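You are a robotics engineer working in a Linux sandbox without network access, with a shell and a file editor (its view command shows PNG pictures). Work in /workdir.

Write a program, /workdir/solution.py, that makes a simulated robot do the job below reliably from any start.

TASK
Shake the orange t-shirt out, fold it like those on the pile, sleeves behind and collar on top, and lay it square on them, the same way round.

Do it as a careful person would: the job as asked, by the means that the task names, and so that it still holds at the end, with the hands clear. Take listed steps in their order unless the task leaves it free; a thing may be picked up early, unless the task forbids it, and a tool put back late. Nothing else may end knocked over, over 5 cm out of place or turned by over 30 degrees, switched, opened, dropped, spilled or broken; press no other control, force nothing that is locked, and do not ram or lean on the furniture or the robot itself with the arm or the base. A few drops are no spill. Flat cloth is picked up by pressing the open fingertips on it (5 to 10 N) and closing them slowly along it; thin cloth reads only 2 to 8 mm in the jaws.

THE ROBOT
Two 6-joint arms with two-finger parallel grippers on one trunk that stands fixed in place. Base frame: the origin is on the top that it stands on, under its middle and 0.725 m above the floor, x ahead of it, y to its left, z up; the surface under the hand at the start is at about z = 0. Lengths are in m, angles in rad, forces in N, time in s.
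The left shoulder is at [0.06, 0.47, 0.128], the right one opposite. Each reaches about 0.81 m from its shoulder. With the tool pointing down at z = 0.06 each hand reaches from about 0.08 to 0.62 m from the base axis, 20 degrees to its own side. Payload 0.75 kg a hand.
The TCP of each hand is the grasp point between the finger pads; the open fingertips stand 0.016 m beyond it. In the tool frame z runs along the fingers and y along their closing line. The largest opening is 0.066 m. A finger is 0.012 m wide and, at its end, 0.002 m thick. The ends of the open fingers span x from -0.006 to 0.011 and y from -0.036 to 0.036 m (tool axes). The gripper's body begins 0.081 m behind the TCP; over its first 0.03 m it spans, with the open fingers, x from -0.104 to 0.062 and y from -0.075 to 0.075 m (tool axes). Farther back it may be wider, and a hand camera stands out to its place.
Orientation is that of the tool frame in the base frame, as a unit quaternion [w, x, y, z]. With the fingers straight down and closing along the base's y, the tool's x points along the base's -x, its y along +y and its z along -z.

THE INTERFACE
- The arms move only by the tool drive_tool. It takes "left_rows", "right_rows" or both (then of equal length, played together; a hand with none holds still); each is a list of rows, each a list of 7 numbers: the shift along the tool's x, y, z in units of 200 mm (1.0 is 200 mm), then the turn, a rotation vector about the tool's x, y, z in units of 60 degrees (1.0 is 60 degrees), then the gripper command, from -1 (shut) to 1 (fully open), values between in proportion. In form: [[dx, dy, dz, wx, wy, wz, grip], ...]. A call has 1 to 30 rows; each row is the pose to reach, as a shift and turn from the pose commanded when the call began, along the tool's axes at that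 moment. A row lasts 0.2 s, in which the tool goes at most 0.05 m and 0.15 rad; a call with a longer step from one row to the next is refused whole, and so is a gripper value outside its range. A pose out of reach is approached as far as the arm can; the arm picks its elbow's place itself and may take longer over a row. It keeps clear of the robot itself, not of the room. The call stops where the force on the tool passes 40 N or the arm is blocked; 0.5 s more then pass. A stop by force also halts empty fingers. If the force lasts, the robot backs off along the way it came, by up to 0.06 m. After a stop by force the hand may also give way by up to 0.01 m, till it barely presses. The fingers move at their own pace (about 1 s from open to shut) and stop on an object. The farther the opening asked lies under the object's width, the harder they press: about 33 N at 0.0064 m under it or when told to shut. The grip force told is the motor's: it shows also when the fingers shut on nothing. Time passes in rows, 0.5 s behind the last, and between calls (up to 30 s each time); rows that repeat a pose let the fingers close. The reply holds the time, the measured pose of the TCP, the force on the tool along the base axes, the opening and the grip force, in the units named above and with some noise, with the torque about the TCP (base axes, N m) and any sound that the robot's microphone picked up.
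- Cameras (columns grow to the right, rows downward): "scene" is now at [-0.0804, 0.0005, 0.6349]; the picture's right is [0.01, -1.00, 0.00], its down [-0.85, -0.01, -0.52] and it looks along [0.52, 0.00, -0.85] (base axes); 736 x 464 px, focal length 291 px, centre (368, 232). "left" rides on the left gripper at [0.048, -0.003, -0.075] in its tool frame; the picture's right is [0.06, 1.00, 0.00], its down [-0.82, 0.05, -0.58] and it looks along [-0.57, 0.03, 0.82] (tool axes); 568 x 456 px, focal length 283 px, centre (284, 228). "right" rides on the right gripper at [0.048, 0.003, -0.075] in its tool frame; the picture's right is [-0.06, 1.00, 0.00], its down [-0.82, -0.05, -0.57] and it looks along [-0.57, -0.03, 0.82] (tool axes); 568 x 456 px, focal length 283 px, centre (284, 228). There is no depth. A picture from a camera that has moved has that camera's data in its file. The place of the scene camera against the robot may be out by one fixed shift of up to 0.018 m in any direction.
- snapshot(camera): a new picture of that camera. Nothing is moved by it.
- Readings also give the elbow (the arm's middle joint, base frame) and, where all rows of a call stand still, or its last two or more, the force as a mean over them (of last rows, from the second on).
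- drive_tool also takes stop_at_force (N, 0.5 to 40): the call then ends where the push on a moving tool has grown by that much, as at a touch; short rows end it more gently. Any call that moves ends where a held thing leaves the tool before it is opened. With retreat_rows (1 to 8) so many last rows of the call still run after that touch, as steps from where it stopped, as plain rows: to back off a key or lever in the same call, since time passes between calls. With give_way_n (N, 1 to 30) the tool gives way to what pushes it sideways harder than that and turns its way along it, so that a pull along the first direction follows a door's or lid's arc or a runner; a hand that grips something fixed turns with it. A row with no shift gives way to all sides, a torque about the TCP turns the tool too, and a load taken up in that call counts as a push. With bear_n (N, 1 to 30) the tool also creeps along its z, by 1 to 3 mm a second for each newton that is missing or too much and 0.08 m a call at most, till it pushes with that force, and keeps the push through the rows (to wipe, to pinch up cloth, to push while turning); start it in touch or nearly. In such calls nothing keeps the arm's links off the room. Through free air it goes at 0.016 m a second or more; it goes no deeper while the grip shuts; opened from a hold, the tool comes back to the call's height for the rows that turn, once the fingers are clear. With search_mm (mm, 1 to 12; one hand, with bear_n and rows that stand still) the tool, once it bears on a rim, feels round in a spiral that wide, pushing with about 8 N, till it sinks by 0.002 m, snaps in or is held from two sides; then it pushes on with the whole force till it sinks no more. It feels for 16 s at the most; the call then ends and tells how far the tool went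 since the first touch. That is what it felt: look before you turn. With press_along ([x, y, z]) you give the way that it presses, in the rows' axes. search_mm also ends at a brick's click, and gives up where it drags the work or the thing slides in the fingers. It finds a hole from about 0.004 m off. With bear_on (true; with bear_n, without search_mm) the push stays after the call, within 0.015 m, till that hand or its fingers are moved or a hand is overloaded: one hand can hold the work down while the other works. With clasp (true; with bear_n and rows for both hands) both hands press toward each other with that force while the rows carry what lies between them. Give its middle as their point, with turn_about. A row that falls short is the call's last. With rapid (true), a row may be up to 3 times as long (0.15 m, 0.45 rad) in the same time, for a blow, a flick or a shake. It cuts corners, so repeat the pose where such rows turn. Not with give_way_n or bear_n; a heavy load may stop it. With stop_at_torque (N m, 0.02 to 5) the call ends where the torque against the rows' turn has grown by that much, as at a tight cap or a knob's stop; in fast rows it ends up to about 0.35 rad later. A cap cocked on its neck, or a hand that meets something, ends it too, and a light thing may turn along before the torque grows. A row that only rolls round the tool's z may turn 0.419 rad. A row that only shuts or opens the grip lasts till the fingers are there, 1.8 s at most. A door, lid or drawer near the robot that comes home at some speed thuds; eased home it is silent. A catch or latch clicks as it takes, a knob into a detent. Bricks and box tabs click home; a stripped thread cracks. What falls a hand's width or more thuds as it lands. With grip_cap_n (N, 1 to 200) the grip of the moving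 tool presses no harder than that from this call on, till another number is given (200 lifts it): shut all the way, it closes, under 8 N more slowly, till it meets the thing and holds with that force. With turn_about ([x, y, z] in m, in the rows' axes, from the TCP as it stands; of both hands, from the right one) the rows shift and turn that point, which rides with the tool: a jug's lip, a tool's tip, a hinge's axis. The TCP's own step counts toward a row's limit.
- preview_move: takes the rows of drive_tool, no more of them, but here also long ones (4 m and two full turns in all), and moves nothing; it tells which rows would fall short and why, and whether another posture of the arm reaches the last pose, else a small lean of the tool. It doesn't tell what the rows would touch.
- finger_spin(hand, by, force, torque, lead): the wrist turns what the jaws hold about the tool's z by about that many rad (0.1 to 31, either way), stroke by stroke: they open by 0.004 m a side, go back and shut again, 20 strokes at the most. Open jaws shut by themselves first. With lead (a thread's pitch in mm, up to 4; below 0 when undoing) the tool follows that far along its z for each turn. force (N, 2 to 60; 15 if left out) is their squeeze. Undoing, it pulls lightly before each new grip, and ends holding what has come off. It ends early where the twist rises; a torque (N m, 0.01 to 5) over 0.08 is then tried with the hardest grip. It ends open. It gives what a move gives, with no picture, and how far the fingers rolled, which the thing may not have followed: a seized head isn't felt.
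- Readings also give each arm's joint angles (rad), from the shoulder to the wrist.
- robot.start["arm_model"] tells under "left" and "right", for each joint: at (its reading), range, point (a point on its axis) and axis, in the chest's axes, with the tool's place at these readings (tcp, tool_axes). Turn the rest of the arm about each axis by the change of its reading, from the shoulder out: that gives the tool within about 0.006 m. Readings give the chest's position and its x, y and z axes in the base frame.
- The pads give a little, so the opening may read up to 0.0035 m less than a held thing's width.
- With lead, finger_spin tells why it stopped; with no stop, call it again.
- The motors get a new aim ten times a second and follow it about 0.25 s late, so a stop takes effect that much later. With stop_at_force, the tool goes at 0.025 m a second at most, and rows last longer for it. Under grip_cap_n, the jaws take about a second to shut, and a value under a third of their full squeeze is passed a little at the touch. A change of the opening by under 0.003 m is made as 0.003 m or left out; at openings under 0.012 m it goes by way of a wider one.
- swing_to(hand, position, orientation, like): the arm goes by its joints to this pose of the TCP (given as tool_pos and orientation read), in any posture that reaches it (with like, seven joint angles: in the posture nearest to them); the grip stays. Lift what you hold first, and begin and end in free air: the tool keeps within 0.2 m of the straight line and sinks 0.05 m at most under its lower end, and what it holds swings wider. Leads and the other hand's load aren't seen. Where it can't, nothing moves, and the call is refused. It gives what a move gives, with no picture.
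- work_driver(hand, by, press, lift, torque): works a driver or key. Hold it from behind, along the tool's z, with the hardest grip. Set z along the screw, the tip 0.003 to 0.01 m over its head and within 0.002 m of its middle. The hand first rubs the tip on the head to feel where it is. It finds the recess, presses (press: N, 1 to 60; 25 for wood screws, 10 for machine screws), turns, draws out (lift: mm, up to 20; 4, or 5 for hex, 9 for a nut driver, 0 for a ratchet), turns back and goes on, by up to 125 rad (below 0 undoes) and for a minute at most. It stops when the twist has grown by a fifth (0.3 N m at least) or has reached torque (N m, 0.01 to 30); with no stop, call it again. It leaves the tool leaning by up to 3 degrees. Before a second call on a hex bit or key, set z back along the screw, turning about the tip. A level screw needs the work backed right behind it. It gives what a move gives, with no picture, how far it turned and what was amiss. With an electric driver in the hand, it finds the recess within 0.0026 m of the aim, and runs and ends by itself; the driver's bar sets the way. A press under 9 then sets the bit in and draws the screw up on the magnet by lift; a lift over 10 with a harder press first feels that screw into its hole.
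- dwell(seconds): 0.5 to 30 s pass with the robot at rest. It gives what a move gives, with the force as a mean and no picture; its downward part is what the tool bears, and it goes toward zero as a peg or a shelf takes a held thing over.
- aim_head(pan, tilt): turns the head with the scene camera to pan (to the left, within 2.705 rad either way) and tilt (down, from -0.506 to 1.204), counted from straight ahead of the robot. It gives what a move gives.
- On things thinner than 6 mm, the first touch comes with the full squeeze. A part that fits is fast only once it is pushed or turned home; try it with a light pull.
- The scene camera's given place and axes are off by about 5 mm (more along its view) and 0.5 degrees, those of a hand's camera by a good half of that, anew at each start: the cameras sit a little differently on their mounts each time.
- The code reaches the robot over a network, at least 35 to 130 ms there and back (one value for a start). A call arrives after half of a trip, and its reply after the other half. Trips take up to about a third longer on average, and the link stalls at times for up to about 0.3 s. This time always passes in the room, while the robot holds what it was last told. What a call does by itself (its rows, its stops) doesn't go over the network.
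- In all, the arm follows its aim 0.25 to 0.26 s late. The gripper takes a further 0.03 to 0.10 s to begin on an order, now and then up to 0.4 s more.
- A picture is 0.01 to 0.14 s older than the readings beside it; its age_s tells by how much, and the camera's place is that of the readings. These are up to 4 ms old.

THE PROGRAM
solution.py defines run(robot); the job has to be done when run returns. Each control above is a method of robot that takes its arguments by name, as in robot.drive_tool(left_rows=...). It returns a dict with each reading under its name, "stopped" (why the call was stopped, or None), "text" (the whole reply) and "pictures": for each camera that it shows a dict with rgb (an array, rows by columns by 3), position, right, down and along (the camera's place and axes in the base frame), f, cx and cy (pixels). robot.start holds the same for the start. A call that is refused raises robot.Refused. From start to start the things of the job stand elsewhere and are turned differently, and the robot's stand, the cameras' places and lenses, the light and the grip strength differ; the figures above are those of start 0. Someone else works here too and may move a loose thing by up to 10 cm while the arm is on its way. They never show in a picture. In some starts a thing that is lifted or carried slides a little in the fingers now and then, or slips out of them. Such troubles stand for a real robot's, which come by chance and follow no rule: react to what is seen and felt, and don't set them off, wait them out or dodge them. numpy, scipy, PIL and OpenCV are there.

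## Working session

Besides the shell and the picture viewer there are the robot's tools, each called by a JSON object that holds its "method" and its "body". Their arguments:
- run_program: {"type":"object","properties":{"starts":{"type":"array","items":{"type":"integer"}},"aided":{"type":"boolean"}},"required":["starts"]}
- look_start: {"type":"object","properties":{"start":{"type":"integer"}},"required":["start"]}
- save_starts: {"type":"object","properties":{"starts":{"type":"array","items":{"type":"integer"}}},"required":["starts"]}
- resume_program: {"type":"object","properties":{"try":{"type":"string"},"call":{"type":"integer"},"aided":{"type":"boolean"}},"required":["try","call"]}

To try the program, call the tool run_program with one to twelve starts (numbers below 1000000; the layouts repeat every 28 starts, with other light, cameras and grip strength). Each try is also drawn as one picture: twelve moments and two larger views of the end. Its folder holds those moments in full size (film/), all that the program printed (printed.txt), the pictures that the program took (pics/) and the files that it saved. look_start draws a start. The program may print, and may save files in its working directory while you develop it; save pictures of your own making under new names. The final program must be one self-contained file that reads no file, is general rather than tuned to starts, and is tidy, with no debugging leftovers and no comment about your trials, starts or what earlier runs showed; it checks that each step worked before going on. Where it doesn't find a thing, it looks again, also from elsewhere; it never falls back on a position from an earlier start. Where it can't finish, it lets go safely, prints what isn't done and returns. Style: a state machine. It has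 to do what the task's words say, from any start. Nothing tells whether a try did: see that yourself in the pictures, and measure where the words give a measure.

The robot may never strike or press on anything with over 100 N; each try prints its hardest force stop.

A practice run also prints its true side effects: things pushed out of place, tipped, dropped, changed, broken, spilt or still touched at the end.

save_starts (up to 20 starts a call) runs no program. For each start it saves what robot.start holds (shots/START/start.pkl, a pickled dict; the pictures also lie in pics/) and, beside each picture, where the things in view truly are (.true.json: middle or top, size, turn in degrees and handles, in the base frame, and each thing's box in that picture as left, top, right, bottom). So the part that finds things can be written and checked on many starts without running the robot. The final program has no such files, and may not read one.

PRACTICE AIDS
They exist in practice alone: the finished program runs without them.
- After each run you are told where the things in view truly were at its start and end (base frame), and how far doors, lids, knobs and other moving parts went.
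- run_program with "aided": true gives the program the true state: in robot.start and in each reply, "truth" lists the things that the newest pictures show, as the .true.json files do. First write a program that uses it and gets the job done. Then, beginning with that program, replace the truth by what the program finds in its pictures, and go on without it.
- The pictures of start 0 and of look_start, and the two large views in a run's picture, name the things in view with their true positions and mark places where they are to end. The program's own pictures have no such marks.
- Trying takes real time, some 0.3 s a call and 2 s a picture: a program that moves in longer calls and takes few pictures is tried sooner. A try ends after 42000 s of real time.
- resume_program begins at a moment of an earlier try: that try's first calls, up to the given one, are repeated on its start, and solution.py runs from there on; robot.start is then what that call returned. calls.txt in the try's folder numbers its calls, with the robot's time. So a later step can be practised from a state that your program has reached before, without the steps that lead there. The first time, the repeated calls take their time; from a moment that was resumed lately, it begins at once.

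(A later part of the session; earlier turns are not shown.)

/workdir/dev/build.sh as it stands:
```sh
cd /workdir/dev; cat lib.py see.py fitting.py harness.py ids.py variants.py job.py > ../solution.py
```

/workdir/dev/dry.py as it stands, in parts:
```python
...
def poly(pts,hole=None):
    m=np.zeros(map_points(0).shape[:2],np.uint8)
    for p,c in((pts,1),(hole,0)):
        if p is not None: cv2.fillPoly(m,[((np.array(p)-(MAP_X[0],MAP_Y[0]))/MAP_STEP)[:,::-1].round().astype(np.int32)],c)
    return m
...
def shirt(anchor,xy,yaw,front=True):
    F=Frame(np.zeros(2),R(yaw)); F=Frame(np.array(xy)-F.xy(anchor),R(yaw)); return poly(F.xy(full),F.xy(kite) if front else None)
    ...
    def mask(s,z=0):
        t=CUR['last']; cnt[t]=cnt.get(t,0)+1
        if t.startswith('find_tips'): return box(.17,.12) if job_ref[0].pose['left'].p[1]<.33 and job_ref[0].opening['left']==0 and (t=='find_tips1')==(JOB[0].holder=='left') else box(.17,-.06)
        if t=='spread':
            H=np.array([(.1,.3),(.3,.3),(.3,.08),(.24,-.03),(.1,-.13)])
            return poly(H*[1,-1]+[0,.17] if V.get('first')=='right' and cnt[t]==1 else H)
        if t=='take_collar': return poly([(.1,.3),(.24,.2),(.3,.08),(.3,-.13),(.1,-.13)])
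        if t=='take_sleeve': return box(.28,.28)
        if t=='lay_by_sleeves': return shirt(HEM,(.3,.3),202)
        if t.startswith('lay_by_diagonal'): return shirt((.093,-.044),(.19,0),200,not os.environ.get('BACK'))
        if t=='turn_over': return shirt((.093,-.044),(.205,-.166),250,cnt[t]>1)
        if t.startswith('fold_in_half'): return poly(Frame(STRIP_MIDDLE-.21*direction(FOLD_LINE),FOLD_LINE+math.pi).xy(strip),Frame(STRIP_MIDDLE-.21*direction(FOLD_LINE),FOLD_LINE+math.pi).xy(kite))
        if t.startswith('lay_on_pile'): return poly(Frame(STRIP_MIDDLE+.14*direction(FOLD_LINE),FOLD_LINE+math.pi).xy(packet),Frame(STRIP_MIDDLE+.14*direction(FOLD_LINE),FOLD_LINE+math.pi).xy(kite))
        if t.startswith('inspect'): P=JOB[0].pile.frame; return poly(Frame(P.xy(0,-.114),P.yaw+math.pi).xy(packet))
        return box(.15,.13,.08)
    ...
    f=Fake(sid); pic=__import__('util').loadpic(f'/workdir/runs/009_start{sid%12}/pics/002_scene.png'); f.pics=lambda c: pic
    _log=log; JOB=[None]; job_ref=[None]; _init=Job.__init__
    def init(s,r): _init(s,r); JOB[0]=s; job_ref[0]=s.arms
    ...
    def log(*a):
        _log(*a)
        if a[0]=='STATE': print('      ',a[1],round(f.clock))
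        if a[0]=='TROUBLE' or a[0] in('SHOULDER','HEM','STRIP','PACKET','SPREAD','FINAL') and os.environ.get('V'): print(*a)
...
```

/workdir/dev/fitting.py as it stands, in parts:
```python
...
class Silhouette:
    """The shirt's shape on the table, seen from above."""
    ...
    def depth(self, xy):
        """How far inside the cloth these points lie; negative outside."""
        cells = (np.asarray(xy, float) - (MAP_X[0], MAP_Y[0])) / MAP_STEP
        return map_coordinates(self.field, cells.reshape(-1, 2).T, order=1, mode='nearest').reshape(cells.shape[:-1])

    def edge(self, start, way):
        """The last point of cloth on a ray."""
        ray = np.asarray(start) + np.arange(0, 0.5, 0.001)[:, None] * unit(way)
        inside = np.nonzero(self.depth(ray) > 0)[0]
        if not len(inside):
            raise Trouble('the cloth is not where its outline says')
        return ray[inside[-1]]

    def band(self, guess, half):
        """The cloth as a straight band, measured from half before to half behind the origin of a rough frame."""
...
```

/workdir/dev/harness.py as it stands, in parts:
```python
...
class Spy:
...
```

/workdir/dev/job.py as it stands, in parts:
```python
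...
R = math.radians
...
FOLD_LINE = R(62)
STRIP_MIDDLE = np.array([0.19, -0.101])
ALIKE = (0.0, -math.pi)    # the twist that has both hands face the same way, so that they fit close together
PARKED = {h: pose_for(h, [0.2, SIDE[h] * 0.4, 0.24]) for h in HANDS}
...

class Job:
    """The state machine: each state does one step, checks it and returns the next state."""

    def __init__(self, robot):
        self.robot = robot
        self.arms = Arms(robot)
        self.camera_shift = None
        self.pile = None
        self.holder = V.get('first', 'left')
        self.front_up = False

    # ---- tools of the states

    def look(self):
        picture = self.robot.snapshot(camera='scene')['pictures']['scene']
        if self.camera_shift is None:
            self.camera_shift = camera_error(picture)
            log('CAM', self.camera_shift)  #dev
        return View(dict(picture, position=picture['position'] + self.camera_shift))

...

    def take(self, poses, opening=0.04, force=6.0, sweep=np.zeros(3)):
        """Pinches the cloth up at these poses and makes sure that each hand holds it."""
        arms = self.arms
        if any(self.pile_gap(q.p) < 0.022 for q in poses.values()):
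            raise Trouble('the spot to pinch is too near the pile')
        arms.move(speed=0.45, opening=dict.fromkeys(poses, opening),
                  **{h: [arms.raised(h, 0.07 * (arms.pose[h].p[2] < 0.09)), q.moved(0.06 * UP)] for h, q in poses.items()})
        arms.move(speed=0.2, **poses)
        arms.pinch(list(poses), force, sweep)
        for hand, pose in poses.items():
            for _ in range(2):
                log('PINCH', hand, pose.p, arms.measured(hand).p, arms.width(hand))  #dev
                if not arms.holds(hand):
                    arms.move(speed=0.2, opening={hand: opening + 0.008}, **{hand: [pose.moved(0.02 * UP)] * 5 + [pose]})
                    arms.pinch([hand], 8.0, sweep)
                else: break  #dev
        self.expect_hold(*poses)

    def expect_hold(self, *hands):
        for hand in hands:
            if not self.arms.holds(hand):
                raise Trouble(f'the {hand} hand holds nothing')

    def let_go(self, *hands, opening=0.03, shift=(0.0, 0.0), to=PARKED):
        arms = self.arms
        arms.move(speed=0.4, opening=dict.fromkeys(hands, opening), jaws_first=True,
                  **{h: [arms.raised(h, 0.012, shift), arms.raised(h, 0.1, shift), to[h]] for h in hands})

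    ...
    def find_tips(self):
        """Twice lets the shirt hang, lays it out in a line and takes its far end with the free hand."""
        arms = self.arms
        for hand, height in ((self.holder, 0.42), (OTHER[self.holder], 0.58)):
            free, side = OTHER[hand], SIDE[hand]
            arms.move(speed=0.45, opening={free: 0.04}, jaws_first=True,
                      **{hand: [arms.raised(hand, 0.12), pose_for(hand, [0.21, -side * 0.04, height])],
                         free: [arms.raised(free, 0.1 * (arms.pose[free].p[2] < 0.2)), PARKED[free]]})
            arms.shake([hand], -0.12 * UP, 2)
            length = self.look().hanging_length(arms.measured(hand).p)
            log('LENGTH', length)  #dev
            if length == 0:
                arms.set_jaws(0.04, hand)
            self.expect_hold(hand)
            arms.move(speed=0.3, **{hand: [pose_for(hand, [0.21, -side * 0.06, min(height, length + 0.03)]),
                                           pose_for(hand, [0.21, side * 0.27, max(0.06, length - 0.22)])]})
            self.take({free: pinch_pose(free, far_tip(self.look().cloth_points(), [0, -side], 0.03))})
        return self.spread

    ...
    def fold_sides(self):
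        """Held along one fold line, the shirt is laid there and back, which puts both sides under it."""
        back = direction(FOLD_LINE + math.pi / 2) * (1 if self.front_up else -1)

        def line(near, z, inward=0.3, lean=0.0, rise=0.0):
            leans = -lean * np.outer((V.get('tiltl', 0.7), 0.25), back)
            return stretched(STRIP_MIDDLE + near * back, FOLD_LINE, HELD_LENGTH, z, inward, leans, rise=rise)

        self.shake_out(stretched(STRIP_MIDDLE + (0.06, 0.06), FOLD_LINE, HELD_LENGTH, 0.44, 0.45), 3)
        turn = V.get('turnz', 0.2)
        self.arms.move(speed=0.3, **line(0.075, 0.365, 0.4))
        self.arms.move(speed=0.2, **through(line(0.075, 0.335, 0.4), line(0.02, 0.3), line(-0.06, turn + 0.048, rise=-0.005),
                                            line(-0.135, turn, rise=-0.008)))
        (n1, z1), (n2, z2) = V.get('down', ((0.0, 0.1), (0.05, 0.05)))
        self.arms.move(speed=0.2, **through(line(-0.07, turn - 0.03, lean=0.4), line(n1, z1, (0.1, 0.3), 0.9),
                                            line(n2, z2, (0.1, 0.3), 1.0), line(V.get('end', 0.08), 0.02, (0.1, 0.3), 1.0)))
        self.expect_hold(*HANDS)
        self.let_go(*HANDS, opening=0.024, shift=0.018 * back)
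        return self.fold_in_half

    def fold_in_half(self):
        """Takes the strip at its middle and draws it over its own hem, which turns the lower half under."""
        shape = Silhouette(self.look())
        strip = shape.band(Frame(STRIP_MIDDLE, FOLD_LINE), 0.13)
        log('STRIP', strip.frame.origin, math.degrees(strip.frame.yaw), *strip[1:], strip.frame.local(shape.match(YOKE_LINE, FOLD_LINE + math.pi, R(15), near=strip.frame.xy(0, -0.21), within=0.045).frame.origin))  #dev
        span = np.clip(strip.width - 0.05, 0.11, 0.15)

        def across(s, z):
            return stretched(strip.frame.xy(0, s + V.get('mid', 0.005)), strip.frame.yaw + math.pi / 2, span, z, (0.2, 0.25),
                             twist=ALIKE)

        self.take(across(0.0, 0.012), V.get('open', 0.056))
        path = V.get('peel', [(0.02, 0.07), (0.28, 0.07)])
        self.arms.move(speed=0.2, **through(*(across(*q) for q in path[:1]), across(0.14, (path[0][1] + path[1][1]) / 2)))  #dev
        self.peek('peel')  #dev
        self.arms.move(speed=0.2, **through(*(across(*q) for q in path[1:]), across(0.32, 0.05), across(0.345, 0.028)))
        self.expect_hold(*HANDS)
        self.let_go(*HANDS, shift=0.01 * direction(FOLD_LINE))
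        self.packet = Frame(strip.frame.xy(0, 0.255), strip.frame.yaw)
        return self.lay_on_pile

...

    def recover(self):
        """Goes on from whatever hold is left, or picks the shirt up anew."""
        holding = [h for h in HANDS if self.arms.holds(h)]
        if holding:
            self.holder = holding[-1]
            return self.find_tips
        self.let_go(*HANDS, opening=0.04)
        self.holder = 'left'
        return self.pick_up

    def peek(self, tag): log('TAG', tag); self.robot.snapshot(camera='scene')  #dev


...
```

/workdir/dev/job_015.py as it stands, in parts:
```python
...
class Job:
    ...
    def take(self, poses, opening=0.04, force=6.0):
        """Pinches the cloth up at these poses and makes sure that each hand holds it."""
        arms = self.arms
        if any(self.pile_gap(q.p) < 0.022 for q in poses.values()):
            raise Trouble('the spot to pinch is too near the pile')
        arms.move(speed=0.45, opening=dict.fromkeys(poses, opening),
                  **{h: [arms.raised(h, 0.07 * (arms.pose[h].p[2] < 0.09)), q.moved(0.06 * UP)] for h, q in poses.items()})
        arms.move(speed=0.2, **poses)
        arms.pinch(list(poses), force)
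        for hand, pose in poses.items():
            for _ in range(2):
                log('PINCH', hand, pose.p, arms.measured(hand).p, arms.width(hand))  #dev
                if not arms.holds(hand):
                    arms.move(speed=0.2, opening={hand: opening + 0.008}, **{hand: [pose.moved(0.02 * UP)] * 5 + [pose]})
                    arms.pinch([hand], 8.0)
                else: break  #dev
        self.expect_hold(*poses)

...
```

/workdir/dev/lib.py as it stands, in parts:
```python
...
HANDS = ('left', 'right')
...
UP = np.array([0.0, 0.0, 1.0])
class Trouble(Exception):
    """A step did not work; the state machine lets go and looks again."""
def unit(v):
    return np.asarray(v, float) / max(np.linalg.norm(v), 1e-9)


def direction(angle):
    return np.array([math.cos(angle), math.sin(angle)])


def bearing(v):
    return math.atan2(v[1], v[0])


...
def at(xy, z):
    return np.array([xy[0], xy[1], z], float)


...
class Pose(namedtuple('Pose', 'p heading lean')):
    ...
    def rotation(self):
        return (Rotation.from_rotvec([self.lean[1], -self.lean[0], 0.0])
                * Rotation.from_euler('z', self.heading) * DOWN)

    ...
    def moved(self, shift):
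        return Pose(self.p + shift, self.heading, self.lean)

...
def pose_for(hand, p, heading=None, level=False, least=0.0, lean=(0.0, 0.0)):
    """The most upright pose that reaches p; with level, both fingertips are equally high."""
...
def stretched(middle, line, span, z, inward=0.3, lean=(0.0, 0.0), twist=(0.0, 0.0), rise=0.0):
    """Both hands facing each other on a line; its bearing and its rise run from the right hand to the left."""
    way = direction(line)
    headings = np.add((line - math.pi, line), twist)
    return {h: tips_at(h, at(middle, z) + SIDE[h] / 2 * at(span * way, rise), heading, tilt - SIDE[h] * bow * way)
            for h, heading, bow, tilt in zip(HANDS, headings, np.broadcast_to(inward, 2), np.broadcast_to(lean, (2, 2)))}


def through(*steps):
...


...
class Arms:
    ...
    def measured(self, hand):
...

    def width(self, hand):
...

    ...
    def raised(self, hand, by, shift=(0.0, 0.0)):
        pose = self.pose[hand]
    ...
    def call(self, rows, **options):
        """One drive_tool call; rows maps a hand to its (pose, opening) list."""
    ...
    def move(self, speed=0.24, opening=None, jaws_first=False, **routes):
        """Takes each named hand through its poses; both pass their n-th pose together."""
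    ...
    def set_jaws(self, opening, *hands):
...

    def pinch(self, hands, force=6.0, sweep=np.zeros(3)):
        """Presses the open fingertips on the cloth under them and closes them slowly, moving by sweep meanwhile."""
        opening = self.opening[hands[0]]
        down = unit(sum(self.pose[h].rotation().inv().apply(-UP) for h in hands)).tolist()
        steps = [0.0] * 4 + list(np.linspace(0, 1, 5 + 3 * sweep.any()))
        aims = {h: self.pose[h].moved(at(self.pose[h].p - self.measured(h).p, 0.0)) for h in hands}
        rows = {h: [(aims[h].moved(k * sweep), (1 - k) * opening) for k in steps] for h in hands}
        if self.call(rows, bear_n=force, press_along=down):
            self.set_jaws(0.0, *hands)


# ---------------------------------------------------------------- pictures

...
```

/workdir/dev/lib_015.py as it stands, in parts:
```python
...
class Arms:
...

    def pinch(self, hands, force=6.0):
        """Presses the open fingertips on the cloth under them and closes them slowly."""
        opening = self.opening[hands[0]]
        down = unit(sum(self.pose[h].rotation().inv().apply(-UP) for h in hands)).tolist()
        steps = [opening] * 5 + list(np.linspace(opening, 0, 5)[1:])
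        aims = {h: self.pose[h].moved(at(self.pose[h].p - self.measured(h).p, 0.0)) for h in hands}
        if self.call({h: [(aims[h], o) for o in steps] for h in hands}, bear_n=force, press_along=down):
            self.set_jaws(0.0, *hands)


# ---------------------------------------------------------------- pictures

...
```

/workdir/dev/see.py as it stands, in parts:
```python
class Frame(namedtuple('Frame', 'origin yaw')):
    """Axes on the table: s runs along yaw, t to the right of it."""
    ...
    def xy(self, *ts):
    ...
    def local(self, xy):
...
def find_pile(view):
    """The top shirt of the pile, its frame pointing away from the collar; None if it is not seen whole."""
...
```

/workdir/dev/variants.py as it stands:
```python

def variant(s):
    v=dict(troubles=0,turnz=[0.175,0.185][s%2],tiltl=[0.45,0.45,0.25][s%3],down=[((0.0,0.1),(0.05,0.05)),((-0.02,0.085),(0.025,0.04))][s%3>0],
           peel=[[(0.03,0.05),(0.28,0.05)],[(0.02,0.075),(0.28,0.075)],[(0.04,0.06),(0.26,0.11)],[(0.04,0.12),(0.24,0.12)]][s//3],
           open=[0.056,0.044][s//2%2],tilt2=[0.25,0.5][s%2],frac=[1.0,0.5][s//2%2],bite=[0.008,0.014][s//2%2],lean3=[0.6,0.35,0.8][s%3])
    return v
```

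View /workdir/dev/o.png

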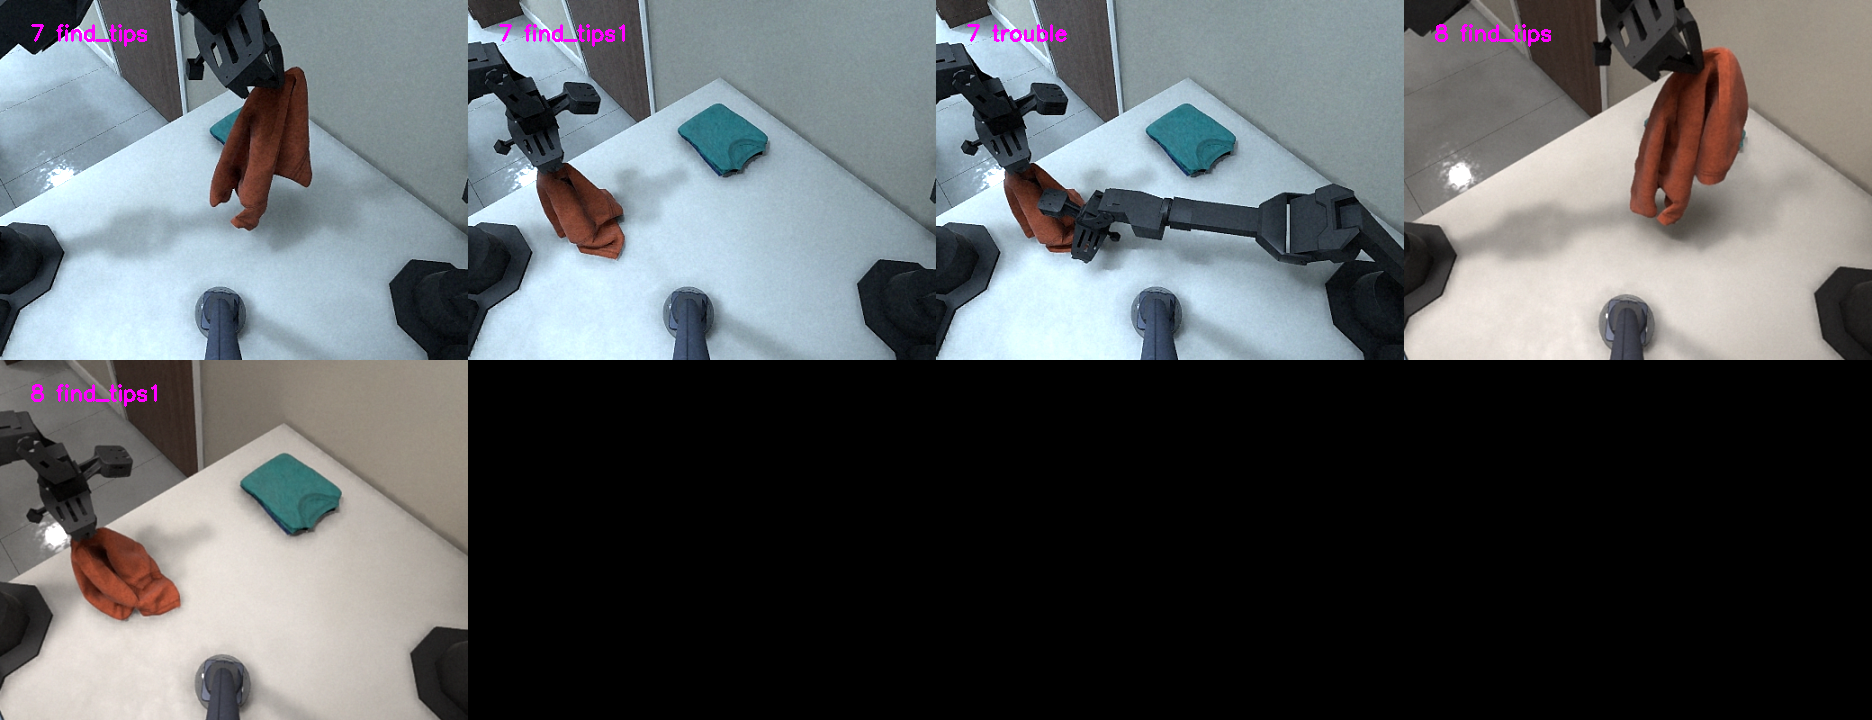

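```bash
cd /workdir/dev; cp job.py job_016.py; cp lib.py lib_016.py
python3 - <<'E'
import re
s=open('lib.py').read()
a=s.index('    def pinch(self'); b=s.index('# ---------------------------------------------------------------- pictures')
s=s[:a]+'''    def pinch(self, hands, force=6.0):
        """Presses the open fingertips on the cloth under them and closes them slowly."""
        opening = self.opening[hands[0]]
        down = unit(sum(self.pose[h].rotation().inv().apply(-UP) for h in hands)).tolist()
        openings = [opening] * 4 + list(np.linspace(opening, 0, 5))
        aims = {h: self.pose[h].moved(at(self.pose[h].p - self.measured(h).p, 0.0)) for h in hands}
        if self.call({h: [(aims[h], k) for k in openings] for h in hands}, bear_n=force, press_along=down):
            self.set_jaws(0.0, *hands)


'''+s[b:]
open('lib.py','w').write(s)
s=open('job.py').read()
s=s.replace(", sweep=np.zeros(3)","").replace(", force, sweep)",", force)").replace("8.0, sweep)","8.0)")
s=s.replace("STRIP_MIDDLE = np.array([0.19, -0.101])","STRIP_MIDDLE = np.array([0.177, -0.072])")
s=s.replace("""        self.front_up = False

""","""        self.front_up = False
        STRIP_MIDDLE[:] = V.get('middle', (0.177, -0.072))  #dev

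""",1)
s=s.replace("free: [arms.raised(free, 0.1 * (arms.pose[free].p[2] < 0.2)), PARKED[free]]})",
 "free: [arms.raised(free, 0.1 * (arms.pose[free].p[2] < 0.15), (0.0, -0.08 * side)), PARKED[free]]})")
s=s.replace("pose_for(hand, [0.21, side * 0.27, max(0.06, length - 0.22)])]})","pose_for(hand, [0.21, side * 0.27, np.clip(length - 0.22, 0.06, height - 0.245)])]})")
s=s.replace("        return self.fold_in_half\n","        return self.turn_hem_under if 'tuck' in V else self.fold_in_half\n")
a=s.index('    def fold_in_half(self):'); b=s.index('    def recover(self):')
s=s[:a]+'''    def turn_hem_under(self):
        """Takes the strip a little above its hem and draws it over the hem, which turns that under."""
        strip = Silhouette(self.look()).band(Frame(STRIP_MIDDLE, FOLD_LINE), 0.13)
        log('STRIP', strip.frame.origin, math.degrees(strip.frame.yaw), *strip[1:])  #dev
        self.strip = strip
        spot = Frame(strip.frame.xy(0, strip.length / 2 - V['tuck']), strip.frame.yaw)
        span = strip.width - 0.05
        self.take(abreast(spot, span, 0.0, 0.012), 0.056)
        self.arms.move(speed=0.2, **through(*(abreast(spot, span, s, z) for s, z in V['roll'])))
        self.expect_hold(*HANDS)
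        self.let_go(*HANDS, shift=0.01 * direction(spot.yaw))
        return self.fold_in_half

    def fold_in_half(self):
        """Takes the strip at its middle and draws it on over its own hem."""
        shape = Silhouette(self.look())
        if 'tuck' in V:
            strip = shape.band(Frame(self.strip.frame.xy(0, 0.04), self.strip.frame.yaw), 0.1)
        else:
            strip = self.strip = shape.band(Frame(STRIP_MIDDLE, FOLD_LINE), 0.13)
        log('STRIP', strip.frame.origin, math.degrees(strip.frame.yaw), *strip[1:])  #dev
        spot = Frame(strip.frame.xy(0, (self.strip.length - strip.length) / 2 + V['mid']), strip.frame.yaw)
        span = strip.width - 0.05
        self.take(abreast(spot, span, 0.0, 0.012), 0.056)
        self.arms.move(speed=0.2, **through(*(abreast(spot, span, s, z) for s, z in V['peel'])))
        self.expect_hold(*HANDS)
        self.let_go(*HANDS, shift=0.01 * direction(spot.yaw))
        self.packet = Frame(spot.xy(0, V['peel'][-1][0] - 0.09), spot.yaw)
        self.attempt = 0
        return self.take_packet

    def take_packet(self):
        """Takes shoulders and hem together, and lifts them a little to see that no layer stays behind."""
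        view = self.look()
        self.pile = find_pile(view) or self.pile
        shape = Silhouette(view, 0.006)
        packet = shape.band(self.packet, 0.06)
        way = direction(packet.frame.yaw)
        outside, tilt, opening, force = V['grab'][self.attempt]
        self.span = span = np.clip(packet.width - 0.055, 0.115, 0.14)
        right, left = (shape.edge(packet.frame.xy(k * span / 2, 0), -way) for k in (1, -1))
        log('PACKET', packet.frame.origin, math.degrees(packet.frame.yaw), *packet[1:], packet.frame.local(left), packet.frame.local(right), [packet.frame.local(q).round(3).tolist() for q in self.robot.shirt()['own_corners'] + [self.robot.shirt()['neck']]])  #dev
        spot = Frame((left + right) / 2 + (opening / 2 - outside) * way, bearing(left - right) - math.pi / 2)
        self.bite = opening - outside
        self.take(abreast(spot, span, 0.0, 0.016, (0.4, 0.2), tilt), opening, force)
        self.arms.move(speed=0.2, **through(abreast(spot, span, 0.015, 0.05, (0.4, 0.2), tilt), abreast(spot, span, 0.08, 0.11, (0.4, 0.2), tilt)))
        shape = Silhouette(self.look())
        left_behind = [np.mean(shape.depth(spot.xy([(t, s) for t in np.linspace(0.02, 0.08, 7) * k for s in (-0.02, -0.01, 0.0, 0.01)])) > 0) for k in (-1, 1)]
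        heights = [q[2] for q in self.robot.shirt()['own_corners'][:2]]  #dev
        log('LIFT', left_behind, heights, [self.arms.width(h) for h in HANDS])  #dev
        if min(heights) > 0.05:
            return self.lay_on_pile
        self.arms.move(speed=0.2, **through(abreast(spot, span, 0.05, 0.06, (0.4, 0.2), tilt), abreast(spot, span, 0.012, 0.024, (0.4, 0.2), tilt)))
        self.let_go(*HANDS, opening=0.028, shift=-0.025 * way)
        self.attempt += 1
        if self.attempt == len(V['grab']):
            raise Trouble('the hem stays behind')
        return self.take_packet

    def lay_on_pile(self):
        """Lets the fold hang and drapes the shirt over the pile, from its far end to its near one."""
        pile = Frame(self.pile.frame.xy(0, -0.003), self.pile.frame.yaw + R(1))

        def over(s, z, lean=0.0):
            return abreast(pile, self.span, s, z, (0.6, -0.05), (lean, min(lean, 0.45)))

        self.arms.move(speed=0.2, **{h: self.arms.raised(h, 0.15, 0.03 * direction(pile.yaw)) for h in HANDS})
        self.peek('hangP')  #dev
        self.arms.move(speed=0.24, **through(over(0.11, 0.27), over(0.12, 0.235)))
        self.peek('ready')  #dev
        lean, last = V.get('lean3', 0.3), -0.107 + self.bite
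        self.arms.move(speed=0.16, **through(over(last + 0.16, 0.2), over(last + 0.105, 0.16, 0.3 * lean), over(last + 0.045, 0.11, 0.7 * lean),
                                             over(last, 0.064, lean)))
        self.peek('placed')  #dev
        self.let_go(*HANDS, opening=0.028, shift=-0.03 * direction(pile.yaw))
        self.peek('end')  #dev
        return None

'''+s[b:]
s=s.replace('''class Job:''','''def abreast(frame, span, s, z, inward=(0.2, 0.25), lean=0.0):
    """Both hands side by side across a frame, their jaws closing along it."""
    leans = np.outer(np.broadcast_to(lean, 2), direction(frame.yaw))
    return stretched(frame.xy(0, s), frame.yaw + math.pi / 2, np.clip(span, 0.11, 0.15), z, inward, leans, ALIKE)


class Job:''')
open('job.py','w').write(s)
open('variants.py','w').write('''
def variant(s):
    v=dict(troubles=0,turnz=[0.19,0.2][s%2],tiltl=0.35,down=((-0.02,0.09),(0.025,0.042)),mid=[-0.002,-0.008,-0.014][s%3],lean3=[0.15,0.5][s//2%2])
    if s<8:
        v.update(tuck=[0.085,0.1][s//2%2],roll=[[(-0.02,0.075),(0.02,0.06),(0.05,0.028)],[(-0.025,0.09),(0.02,0.07),(0.06,0.028)]][s//2%2],
                 peel=[[(0.025,0.055),(0.09,0.1),(0.17,0.09),(0.235,0.028)],[(0.03,0.05),(0.08,0.075),(0.19,0.07),(0.235,0.028)]][s//4])
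    else:
        h=[0.15,0.17][s//2%2]
        v.update(middle=(0.224,0.017),peel=[(-0.02,0.09),(-0.05,h),(0.075,h),(0.15,0.085),(0.21,0.028)])
    A,B,C,D=(0.008,0.2,0.056,7.0),(-0.004,0.08,0.056,7.0),(0.004,0.15,0.064,9.0),(0.008,0.3,0.05,6.0)
    v['grab']=[[A,B],[B,A],[C,B],[D,C]][s%4]
    return v
''')
s=open('dry.py').read()
s=s.replace("        if t.startswith('fold_in_half'):","""        if t.startswith('fold_in_half') and 'tuck' in V: F=Frame(STRIP_MIDDLE-.135*direction(FOLD_LINE),FOLD_LINE+math.pi); return poly(F.xy(np.maximum(strip,(-1,-.335))),F.xy(kite))
        if t.startswith('take_packet'): F=Frame(JOB[0].packet.xy(0,-.105),FOLD_LINE+math.pi); return poly(F.xy(packet),F.xy(kite))
        if t.startswith('fold_in_half') or t.startswith('turn_hem'):""")
s=s.replace("    _log=log;","    zs=iter([0]*3+[1]*99); Spy.shirt=lambda s: dict(own_corners=[[0,0,float(JOB[0].__dict__.get('attempt',0))]]*4,neck=[0,0,0],lies_open=0)\n    _log=log;")
open('dry.py','w').write(s)
E
sh build.sh; python3 dry.py 0 3 6 8 11
```

```text
===== 0
       survey 0
       pick_up 1
  call 4 {'right wall': 0.016} {'left': [0.15, 0.13, 0.13], 'right': [0.2, -0.4, 0.24]}
       find_tips 4
  call 12 {'hands': 0.018} {'right': [0.17, 0.12, 0.08]}
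       spread 28
       take_sleeve 34
       lay_by_sleeves 42
       lay_by_diagonal 54
       fold_sides 72
       turn_hem_under 85
  call 60 {'hands': 0.023} {'left': [0.17, 0.08, 0.09], 'right': [0.3, 0.01, 0.09]}
  call 61 {'hands': 0.023} {'left': [0.17, 0.08, 0.03], 'right': [0.3, 0.01, 0.03]}
  call 62 {'hands': 0.023} {'left': [0.17, 0.08, 0.02], 'right': [0.3, 0.01, 0.02]}
  call 63 {'hands': 0.023} {'left': [0.2, 0.12, 0.05], 'right': [0.32, 0.05, 0.05]}
  call 64 {'hands': 0.024} {'left': [0.2, 0.4, 0.24], 'right': [0.2, -0.4, 0.24]}
       fold_in_half 95
  call 66 {'hands': 0.024} {'left': [0.15, 0.03, 0.09], 'right': [0.28, -0.04, 0.09]}
  call 67 {'hands': 0.024} {'left': [0.15, 0.03, 0.03], 'right': [0.28, -0.04, 0.03]}
  call 68 {'hands': 0.024} {'left': [0.15, 0.03, 0.02], 'right': [0.28, -0.04, 0.02]}
  call 69 {'hands': 0.024} {'left': [0.26, 0.24, 0.05], 'right': [0.38, 0.16, 0.04]}
       take_packet 106
       take_packet 117
       lay_on_pile 124
  call 89 {'right wall': 0.008} {'left': [0.39, -0.12, 0.08], 'right': [0.49, -0.22, 0.08]}
  call 91 {'right wall': 0.008} {'left': [0.2, 0.4, 0.24], 'right': [0.2, -0.4, 0.24]}
       end 133
===== 3
       survey 0
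       pick_up 1
  call 4 {'right wall': 0.02} {'left': [0.15, 0.13, 0.13], 'right': [0.2, -0.4, 0.24]}
       find_tips 4
  call 12 {'hands': 0.018} {'right': [0.17, 0.12, 0.08]}
       spread 28
       take_sleeve 34
       lay_by_sleeves 42
       lay_by_diagonal 54
       fold_sides 72
       turn_hem_under 85
  call 60 {'hands': 0.023} {'left': [0.17, 0.06, 0.09], 'right': [0.29, -0.01, 0.09]}
  call 61 {'hands': 0.023} {'left': [0.17, 0.06, 0.03], 'right': [0.29, -0.01, 0.03]}
  call 62 {'hands': 0.023} {'left': [0.17, 0.06, 0.02], 'right': [0.29, -0.01, 0.02]}
  call 63 {'hands': 0.023} {'left': [0.2, 0.11, 0.05], 'right': [0.32, 0.05, 0.05]}
  call 64 {'hands': 0.023} {'left': [0.2, 0.4, 0.24], 'right': [0.2, -0.4, 0.24]}
       fold_in_half 95
  call 66 {'hands': 0.024} {'left': [0.15, 0.03, 0.09], 'right': [0.28, -0.04, 0.09]}
  call 67 {'hands': 0.024} {'left': [0.15, 0.03, 0.03], 'right': [0.28, -0.04, 0.03]}
  call 68 {'hands': 0.024} {'left': [0.15, 0.03, 0.02], 'right': [0.28, -0.04, 0.02]}
  call 69 {'hands': 0.024} {'left': [0.26, 0.24, 0.05], 'right': [0.38, 0.16, 0.04]}
       take_packet 106
       take_packet 117
       lay_on_pile 124
  call 89 {'right wall': 0.012} {'left': [0.39, -0.11, 0.08], 'right': [0.49, -0.21, 0.08]}
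  call 91 {'right wall': 0.011} {'left': [0.2, 0.4, 0.24], 'right': [0.2, -0.4, 0.24]}
       end 134
===== 6
       survey 0
       pick_up 1
  call 4 {'right wall': -0.006} {'left': [0.15, 0.13, 0.13], 'right': [0.2, -0.4, 0.24]}
       find_tips 4
  call 7 {'right wall': -0.0} {'left': [0.21, -0.04, 0.42], 'right': [0.2, -0.4, 0.24]}
  call 12 {'hands': 0.018} {'right': [0.17, 0.12, 0.09]}
       spread 28
       take_sleeve 34
       lay_by_sleeves 42
       lay_by_diagonal 54
       fold_sides 72
       turn_hem_under 85
  call 60 {'hands': 0.023} {'left': [0.17, 0.06, 0.09], 'right': [0.29, -0.01, 0.09]}
  call 61 {'hands': 0.023} {'left': [0.17, 0.06, 0.03], 'right': [0.29, -0.01, 0.03]}
  call 62 {'hands': 0.023} {'left': [0.17, 0.06, 0.02], 'right': [0.29, -0.01, 0.02]}
  call 63 {'hands': 0.023} {'left': [0.2, 0.11, 0.05], 'right': [0.32, 0.05, 0.05]}
  call 64 {'hands': 0.023} {'left': [0.2, 0.4, 0.24], 'right': [0.2, -0.4, 0.24]}
       fold_in_half 95
  call 66 {'hands': 0.024} {'left': [0.15, 0.03, 0.09], 'right': [0.28, -0.04, 0.09]}
  call 67 {'hands': 0.024} {'left': [0.15, 0.03, 0.03], 'right': [0.28, -0.04, 0.03]}
  call 68 {'hands': 0.024} {'left': [0.15, 0.03, 0.02], 'right': [0.28, -0.04, 0.02]}
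  call 69 {'hands': 0.024} {'left': [0.26, 0.24, 0.05], 'right': [0.38, 0.16, 0.04]}
       take_packet 106
       take_packet 117
       lay_on_pile 124
  call 87 {'right wall': 0.015} {'left': [0.47, 0.04, 0.25], 'right': [0.57, -0.06, 0.25]}
  call 89 {'right wall': 0.002} {'left': [0.35, -0.08, 0.08], 'right': [0.45, -0.18, 0.08]}
  call 91 {'right wall': 0.001} {'left': [0.2, 0.4, 0.24], 'right': [0.2, -0.4, 0.24]}
       end 133
===== 8
       survey 0
       pick_up 1
  call 4 {'right wall': 0.019} {'left': [0.15, 0.13, 0.13], 'right': [0.2, -0.4, 0.24]}
       find_tips 4
  call 12 {'hands': 0.018} {'right': [0.17, 0.12, 0.09]}
       spread 28
       take_sleeve 34
       lay_by_sleeves 42
       lay_by_diagonal 54
       fold_sides 72
fold_sides: no room for the hand
TROUBLE no room for the hand
       end 82
===== 11
       survey 0
       pick_up 1
  call 4 {'right wall': -0.001} {'left': [0.15, 0.13, 0.13], 'right': [0.2, -0.4, 0.24]}
       find_tips 4
  call 7 {'right wall': 0.005} {'left': [0.21, -0.04, 0.42], 'right': [0.2, -0.4, 0.24]}
  call 12 {'hands': 0.018} {'right': [0.17, 0.12, 0.09]}
       spread 28
       take_sleeve 34
       lay_by_sleeves 42
       lay_by_diagonal 54
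       fold_sides 72
fold_sides: no room for the hand
TROUBLE no room for the hand
       end 82
```

```bash
cd /workdir/dev; sed -i 's/(0.6, -0.05)/(0.68, -0.15)/' job.py; sed -i 's/middle=(0.224,0.017)/middle=(0.205,-0.056)/' variants.py; sh build.sh; python3 dry.py 6 8 11 | grep -v "'hands': 0.02[34]}"
```

```text
===== 6
       survey 0
       pick_up 1
  call 4 {'right wall': -0.006} {'left': [0.15, 0.13, 0.13], 'right': [0.2, -0.4, 0.24]}
       find_tips 4
  call 7 {'right wall': -0.0} {'left': [0.21, -0.04, 0.42], 'right': [0.2, -0.4, 0.24]}
  call 12 {'hands': 0.018} {'right': [0.17, 0.12, 0.09]}
       spread 28
       take_sleeve 34
       lay_by_sleeves 42
       lay_by_diagonal 54
       fold_sides 72
       turn_hem_under 85
       fold_in_half 95
       take_packet 106
       take_packet 117
       lay_on_pile 124
  call 89 {'right wall': 0.015} {'left': [0.35, -0.08, 0.08], 'right': [0.45, -0.18, 0.08]}
  call 91 {'right wall': 0.015} {'left': [0.2, 0.4, 0.24], 'right': [0.2, -0.4, 0.24]}
       end 133
===== 8
       survey 0
       pick_up 1
  call 4 {'right wall': 0.019} {'left': [0.15, 0.13, 0.13], 'right': [0.2, -0.4, 0.24]}
       find_tips 4
  call 12 {'hands': 0.018} {'right': [0.17, 0.12, 0.09]}
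       spread 28
       take_sleeve 34
       lay_by_sleeves 42
       lay_by_diagonal 54
       fold_sides 72
       fold_in_half 85
       take_packet 97
take_packet: no room for the hand
TROUBLE no room for the hand
       end 97
===== 11
       survey 0
       pick_up 1
  call 4 {'right wall': -0.001} {'left': [0.15, 0.13, 0.13], 'right': [0.2, -0.4, 0.24]}
       find_tips 4
  call 7 {'right wall': 0.005} {'left': [0.21, -0.04, 0.42], 'right': [0.2, -0.4, 0.24]}
  call 12 {'hands': 0.018} {'right': [0.17, 0.12, 0.09]}
       spread 28
       take_sleeve 34
       lay_by_sleeves 42
       lay_by_diagonal 54
       fold_sides 72
       fold_in_half 85
       take_packet 97
take_packet: no room for the hand
TROUBLE no room for the hand
       end 97
```

```bash
cd /workdir/dev; sed -i 's/(0.15,0.085),(0.21,0.028)/(0.16,0.085),(0.25,0.05),(0.29,0.028)/' variants.py; sh build.sh; python3 dry.py 8 11 | grep -v "'hands': 0.02[34]}" | grep -A8 fold_sides
```

```text
       fold_sides 72
       fold_in_half 85
       take_packet 98
       take_packet 109
       lay_on_pile 116
       end 125
===== 11
       survey 0
       pick_up 1
--
       fold_sides 72
       fold_in_half 85
       take_packet 98
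       take_packet 109
       lay_on_pile 116
       end 125
```

{"method": "run_program", "body": {"starts": [0,1,2,3,4,5,6,7,8,9,10,11], "aided": true}}

```text
start 0: the program ran to its end; ended at 199 s after 87 calls; force stops 0; side effects: none; picture: runs/017_start0/film.png
truly, at the start (base frame, m): orange t-shirt middle [0.147, 0.124, 0.03], its own corners (two of the hem, then the upper outer ends) [[0.174, 0.148, 0.002], [0.219, 0.11, 0.002], [0.197, 0.145, 0.023], [0.129, 0.094, 0.001]], the middle of its top edge [0.184, 0.062, 0.003], 21% lying open
truly, at the end (base frame, m): orange t-shirt middle [0.277, 0.125, 0.018], its own corners (two of the hem, then the upper outer ends) [[0.247, 0.087, 0.007], [0.189, 0.118, 0.026], [0.295, 0.072, 0.016], [0.239, 0.091, 0.011]], the middle of its top edge [0.243, 0.052, 0.002], 23% lying open; folded teal t-shirt middle [0.48, -0.131, 0.031], turned 136.0 degrees
take_packet: the hem stays behind

start 1: the program ran to its end; ended at 112 s after 60 calls; force stops 0; side effects: none; picture: runs/017_start1/film.png
truly, at the start (base frame, m): orange t-shirt middle [0.129, 0.221, 0.03], its own corners (two of the hem, then the upper outer ends) [[0.161, 0.238, 0.002], [0.197, 0.191, 0.002], [0.182, 0.231, 0.023], [0.105, 0.196, 0.001]], the middle of its top edge [0.152, 0.152, 0.003], 21% lying open
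truly, at the end (base frame, m): orange t-shirt middle [0.193, -0.112, 0.009], its own corners (two of the hem, then the upper outer ends) [[0.248, -0.214, 0.011], [0.278, 0.059, 0.013], [0.127, -0.109, 0.028], [0.186, -0.206, 0.001]], the middle of its top edge [0.13, -0.266, 0.002], 41% lying open
turn_hem_under: the cloth is not where its outline says

start 2: the program ran to its end; ended at 199 s after 87 calls; force stops 0; side effects: none; picture: runs/017_start2/film.png
truly, at the start (base frame, m): orange t-shirt middle [0.116, 0.174, 0.03], its own corners (two of the hem, then the upper outer ends) [[0.144, 0.197, 0.002], [0.188, 0.158, 0.002], [0.166, 0.194, 0.023], [0.097, 0.145, 0.001]], the middle of its top edge [0.151, 0.112, 0.003], 21% lying open
truly, at the end (base frame, m): orange t-shirt middle [0.301, 0.145, 0.019], its own corners (two of the hem, then the upper outer ends) [[0.279, 0.106, 0.012], [0.2, 0.153, 0.005], [0.337, 0.096, 0.024], [0.251, 0.109, 0.001]], the middle of its top edge [0.248, 0.077, 0.006], 22% lying open; folded teal t-shirt middle [0.48, -0.131, 0.031], turned 136.0 degrees
take_packet: the hem stays behind

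start 3: the program ran to its end; ended at 204 s after 91 calls; force stops 0; side effects: none; picture: runs/017_start3/film.png
truly, at the start (base frame, m): orange t-shirt middle [0.11, 0.153, 0.03], its own corners (two of the hem, then the upper outer ends) [[0.143, 0.17, 0.002], [0.178, 0.123, 0.002], [0.164, 0.162, 0.023], [0.087, 0.129, 0.001]], the middle of its top edge [0.132, 0.085, 0.003], 21% lying open
truly, at the end (base frame, m): orange t-shirt middle [0.292, 0.126, 0.013], its own corners (two of the hem, then the upper outer ends) [[0.293, 0.053, 0.006], [0.182, 0.108, 0.002], [0.303, 0.097, 0.025], [0.266, 0.095, 0.013]], the middle of its top edge [0.221, 0.044, 0.002], 30% lying open; folded teal t-shirt middle [0.48, -0.131, 0.031], turned 136.0 degrees
take_packet: the hem stays behind

start 4: the program ran to its end; ended at 180 s after 88 calls; force stops 0; side effects: none; picture: runs/017_start4/film.png
truly, at the start (base frame, m): orange t-shirt middle [0.207, 0.193, 0.03], its own corners (two of the hem, then the upper outer ends) [[0.237, 0.215, 0.002], [0.278, 0.173, 0.002], [0.259, 0.21, 0.023], [0.187, 0.165, 0.001]], the middle of its top edge [0.239, 0.129, 0.003], 21% lying open
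truly, at the end (base frame, m): orange t-shirt middle [0.264, 0.131, 0.018], its own corners (two of the hem, then the upper outer ends) [[0.27, 0.144, 0.009], [0.273, 0.183, 0.001], [0.273, 0.067, 0.007], [0.21, 0.105, 0.003]], the middle of its top edge [0.205, 0.034, 0.002], 25% lying open; folded teal t-shirt middle [0.48, -0.131, 0.031], turned 136.0 degrees
take_packet: the hem stays behind

start 5: the program ran to its end; ended at 193 s after 88 calls; force stops 0; side effects: none; picture: runs/017_start5/film.png
truly, at the start (base frame, m): orange t-shirt middle [0.163, 0.157, 0.03], its own corners (two of the hem, then the upper outer ends) [[0.197, 0.17, 0.002], [0.227, 0.119, 0.002], [0.218, 0.16, 0.023], [0.137, 0.135, 0.001]], the middle of its top edge [0.178, 0.086, 0.003], 21% lying open
truly, at the end (base frame, m): orange t-shirt middle [0.279, 0.117, 0.019], its own corners (two of the hem, then the upper outer ends) [[0.33, 0.107, 0.002], [0.251, 0.148, 0.001], [0.273, 0.048, 0.005], [0.242, 0.062, 0.001]], the middle of its top edge [0.225, 0.029, 0.002], 25% lying open
take_packet: the hem stays behind

start 6: the program ran to its end; ended at 185 s after 88 calls; force stops 0; side effects: none; picture: runs/017_start6/film.png
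truly, at the start (base frame, m): orange t-shirt middle [0.111, 0.254, 0.03], its own corners (two of the hem, then the upper outer ends) [[0.145, 0.269, 0.002], [0.178, 0.22, 0.002], [0.166, 0.26, 0.023], [0.087, 0.231, 0.001]], the middle of its top edge [0.13, 0.184, 0.003], 21% lying open
truly, at the end (base frame, m): orange t-shirt middle [0.283, 0.115, 0.017], its own corners (two of the hem, then the upper outer ends) [[0.298, 0.097, 0.006], [0.267, 0.171, 0.001], [0.311, 0.043, 0.005], [0.259, 0.065, 0.001]], the middle of its top edge [0.232, -0.01, 0.002], 27% lying open; folded teal t-shirt middle [0.445, -0.095, 0.031], turned 136.0 degrees
take_packet: the hem stays behind

start 7: the program ran to its end; ended at 78 s after 38 calls; force stops 0; side effects: guest tee is still touched; picture: runs/017_start7/film.png
truly, at the start (base frame, m): orange t-shirt middle [0.164, 0.262, 0.03], its own corners (two of the hem, then the upper outer ends) [[0.201, 0.265, 0.002], [0.215, 0.208, 0.002], [0.217, 0.249, 0.023], [0.133, 0.248, 0.001]], the middle of its top edge [0.158, 0.19, 0.003], 21% lying open
truly, at the end (base frame, m): orange t-shirt middle [0.156, 0.098, 0.041], its own corners (two of the hem, then the upper outer ends) [[0.184, 0.163, 0.003], [0.123, 0.293, 0.009], [0.151, 0.271, 0.001], [0.19, -0.115, 0.142]], the middle of its top edge [0.208, 0.037, 0.009], 29% lying open; folded teal t-shirt middle [0.48, -0.06, 0.031], turned 136.0 degrees; folded blue t-shirt middle [0.484, -0.061, 0.01], turned 134.0 degrees
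lay_by_sleeves: no corner of the hem lies flat

start 8: the program ran to its end; ended at 167 s after 76 calls; force stops 0; side effects: none; picture: runs/017_start8/film.png
truly, at the start (base frame, m): orange t-shirt middle [0.129, 0.133, 0.03], its own corners (two of the hem, then the upper outer ends) [[0.165, 0.135, 0.002], [0.178, 0.077, 0.002], [0.181, 0.119, 0.023], [0.097, 0.12, 0.001]], the middle of its top edge [0.121, 0.061, 0.003], 21% lying open
truly, at the end (base frame, m): orange t-shirt middle [0.299, 0.097, 0.016], its own corners (two of the hem, then the upper outer ends) [[0.304, 0.05, 0.002], [0.189, 0.093, 0.002], [0.291, 0.061, 0.025], [0.266, 0.069, 0.021]], the middle of its top edge [0.264, 0.031, 0.002], 25% lying open; folded teal t-shirt middle [0.48, -0.131, 0.031], turned 136.0 degrees
take_packet: the hem stays behind

start 9: the program ran to its end; ended at 198 s after 81 calls; force stops 0; side effects: none; picture: runs/017_start9/film.png
truly, at the start (base frame, m): orange t-shirt middle [0.126, 0.233, 0.03], its own corners (two of the hem, then the upper outer ends) [[0.163, 0.235, 0.002], [0.175, 0.178, 0.002], [0.179, 0.219, 0.023], [0.094, 0.221, 0.001]], the middle of its top edge [0.118, 0.162, 0.003], 21% lying open
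truly, at the end (base frame, m): orange t-shirt middle [0.301, 0.093, 0.015], its own corners (two of the hem, then the upper outer ends) [[0.276, 0.022, 0.006], [0.272, 0.12, 0.001], [0.304, 0.044, 0.017], [0.245, 0.039, 0.006]], the middle of its top edge [0.229, 0.042, 0.002], 26% lying open; folded teal t-shirt middle [0.48, -0.131, 0.031], turned 136.0 degrees
take_packet: the hem stays behind

start 10: the program ran to its end; ended at 131 s after 63 calls; force stops 0; side effects: guest tee is still touched; picture: runs/017_start10/film.png
truly, at the start (base frame, m): orange t-shirt middle [0.136, 0.215, 0.03], its own corners (two of the hem, then the upper outer ends) [[0.168, 0.232, 0.002], [0.203, 0.185, 0.002], [0.19, 0.225, 0.023], [0.112, 0.19, 0.001]], the middle of its top edge [0.158, 0.147, 0.003], 21% lying open
truly, at the end (base frame, m): orange t-shirt middle [0.177, -0.088, 0.011], its own corners (two of the hem, then the upper outer ends) [[0.237, 0.074, 0.002], [0.237, 0.109, 0.002], [0.126, -0.159, 0.017], [0.143, -0.15, 0.001]], the middle of its top edge [0.111, -0.241, 0.002], 45% lying open; folded teal t-shirt middle [0.48, -0.06, 0.031], turned 136.0 degrees; folded blue t-shirt middle [0.484, -0.061, 0.01], turned 134.0 degrees
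fold_in_half: no room for the hand

start 11: the program ran to its end; ended at 186 s after 86 calls; force stops 0; side effects: none; picture: runs/017_start11/film.png
truly, at the start (base frame, m): orange t-shirt middle [0.133, 0.211, 0.03], its own corners (two of the hem, then the upper outer ends) [[0.163, 0.232, 0.002], [0.204, 0.19, 0.002], [0.185, 0.227, 0.023], [0.113, 0.184, 0.001]], the middle of its top edge [0.164, 0.146, 0.003], 21% lying open
truly, at the end (base frame, m): orange t-shirt middle [0.287, 0.099, 0.016], its own corners (two of the hem, then the upper outer ends) [[0.266, 0.018, 0.007], [0.237, 0.122, 0.001], [0.253, 0.074, 0.021], [0.254, 0.063, 0.015]], the middle of its top edge [0.232, 0.029, 0.002], 26% lying open
take_packet: the hem stays behind
```

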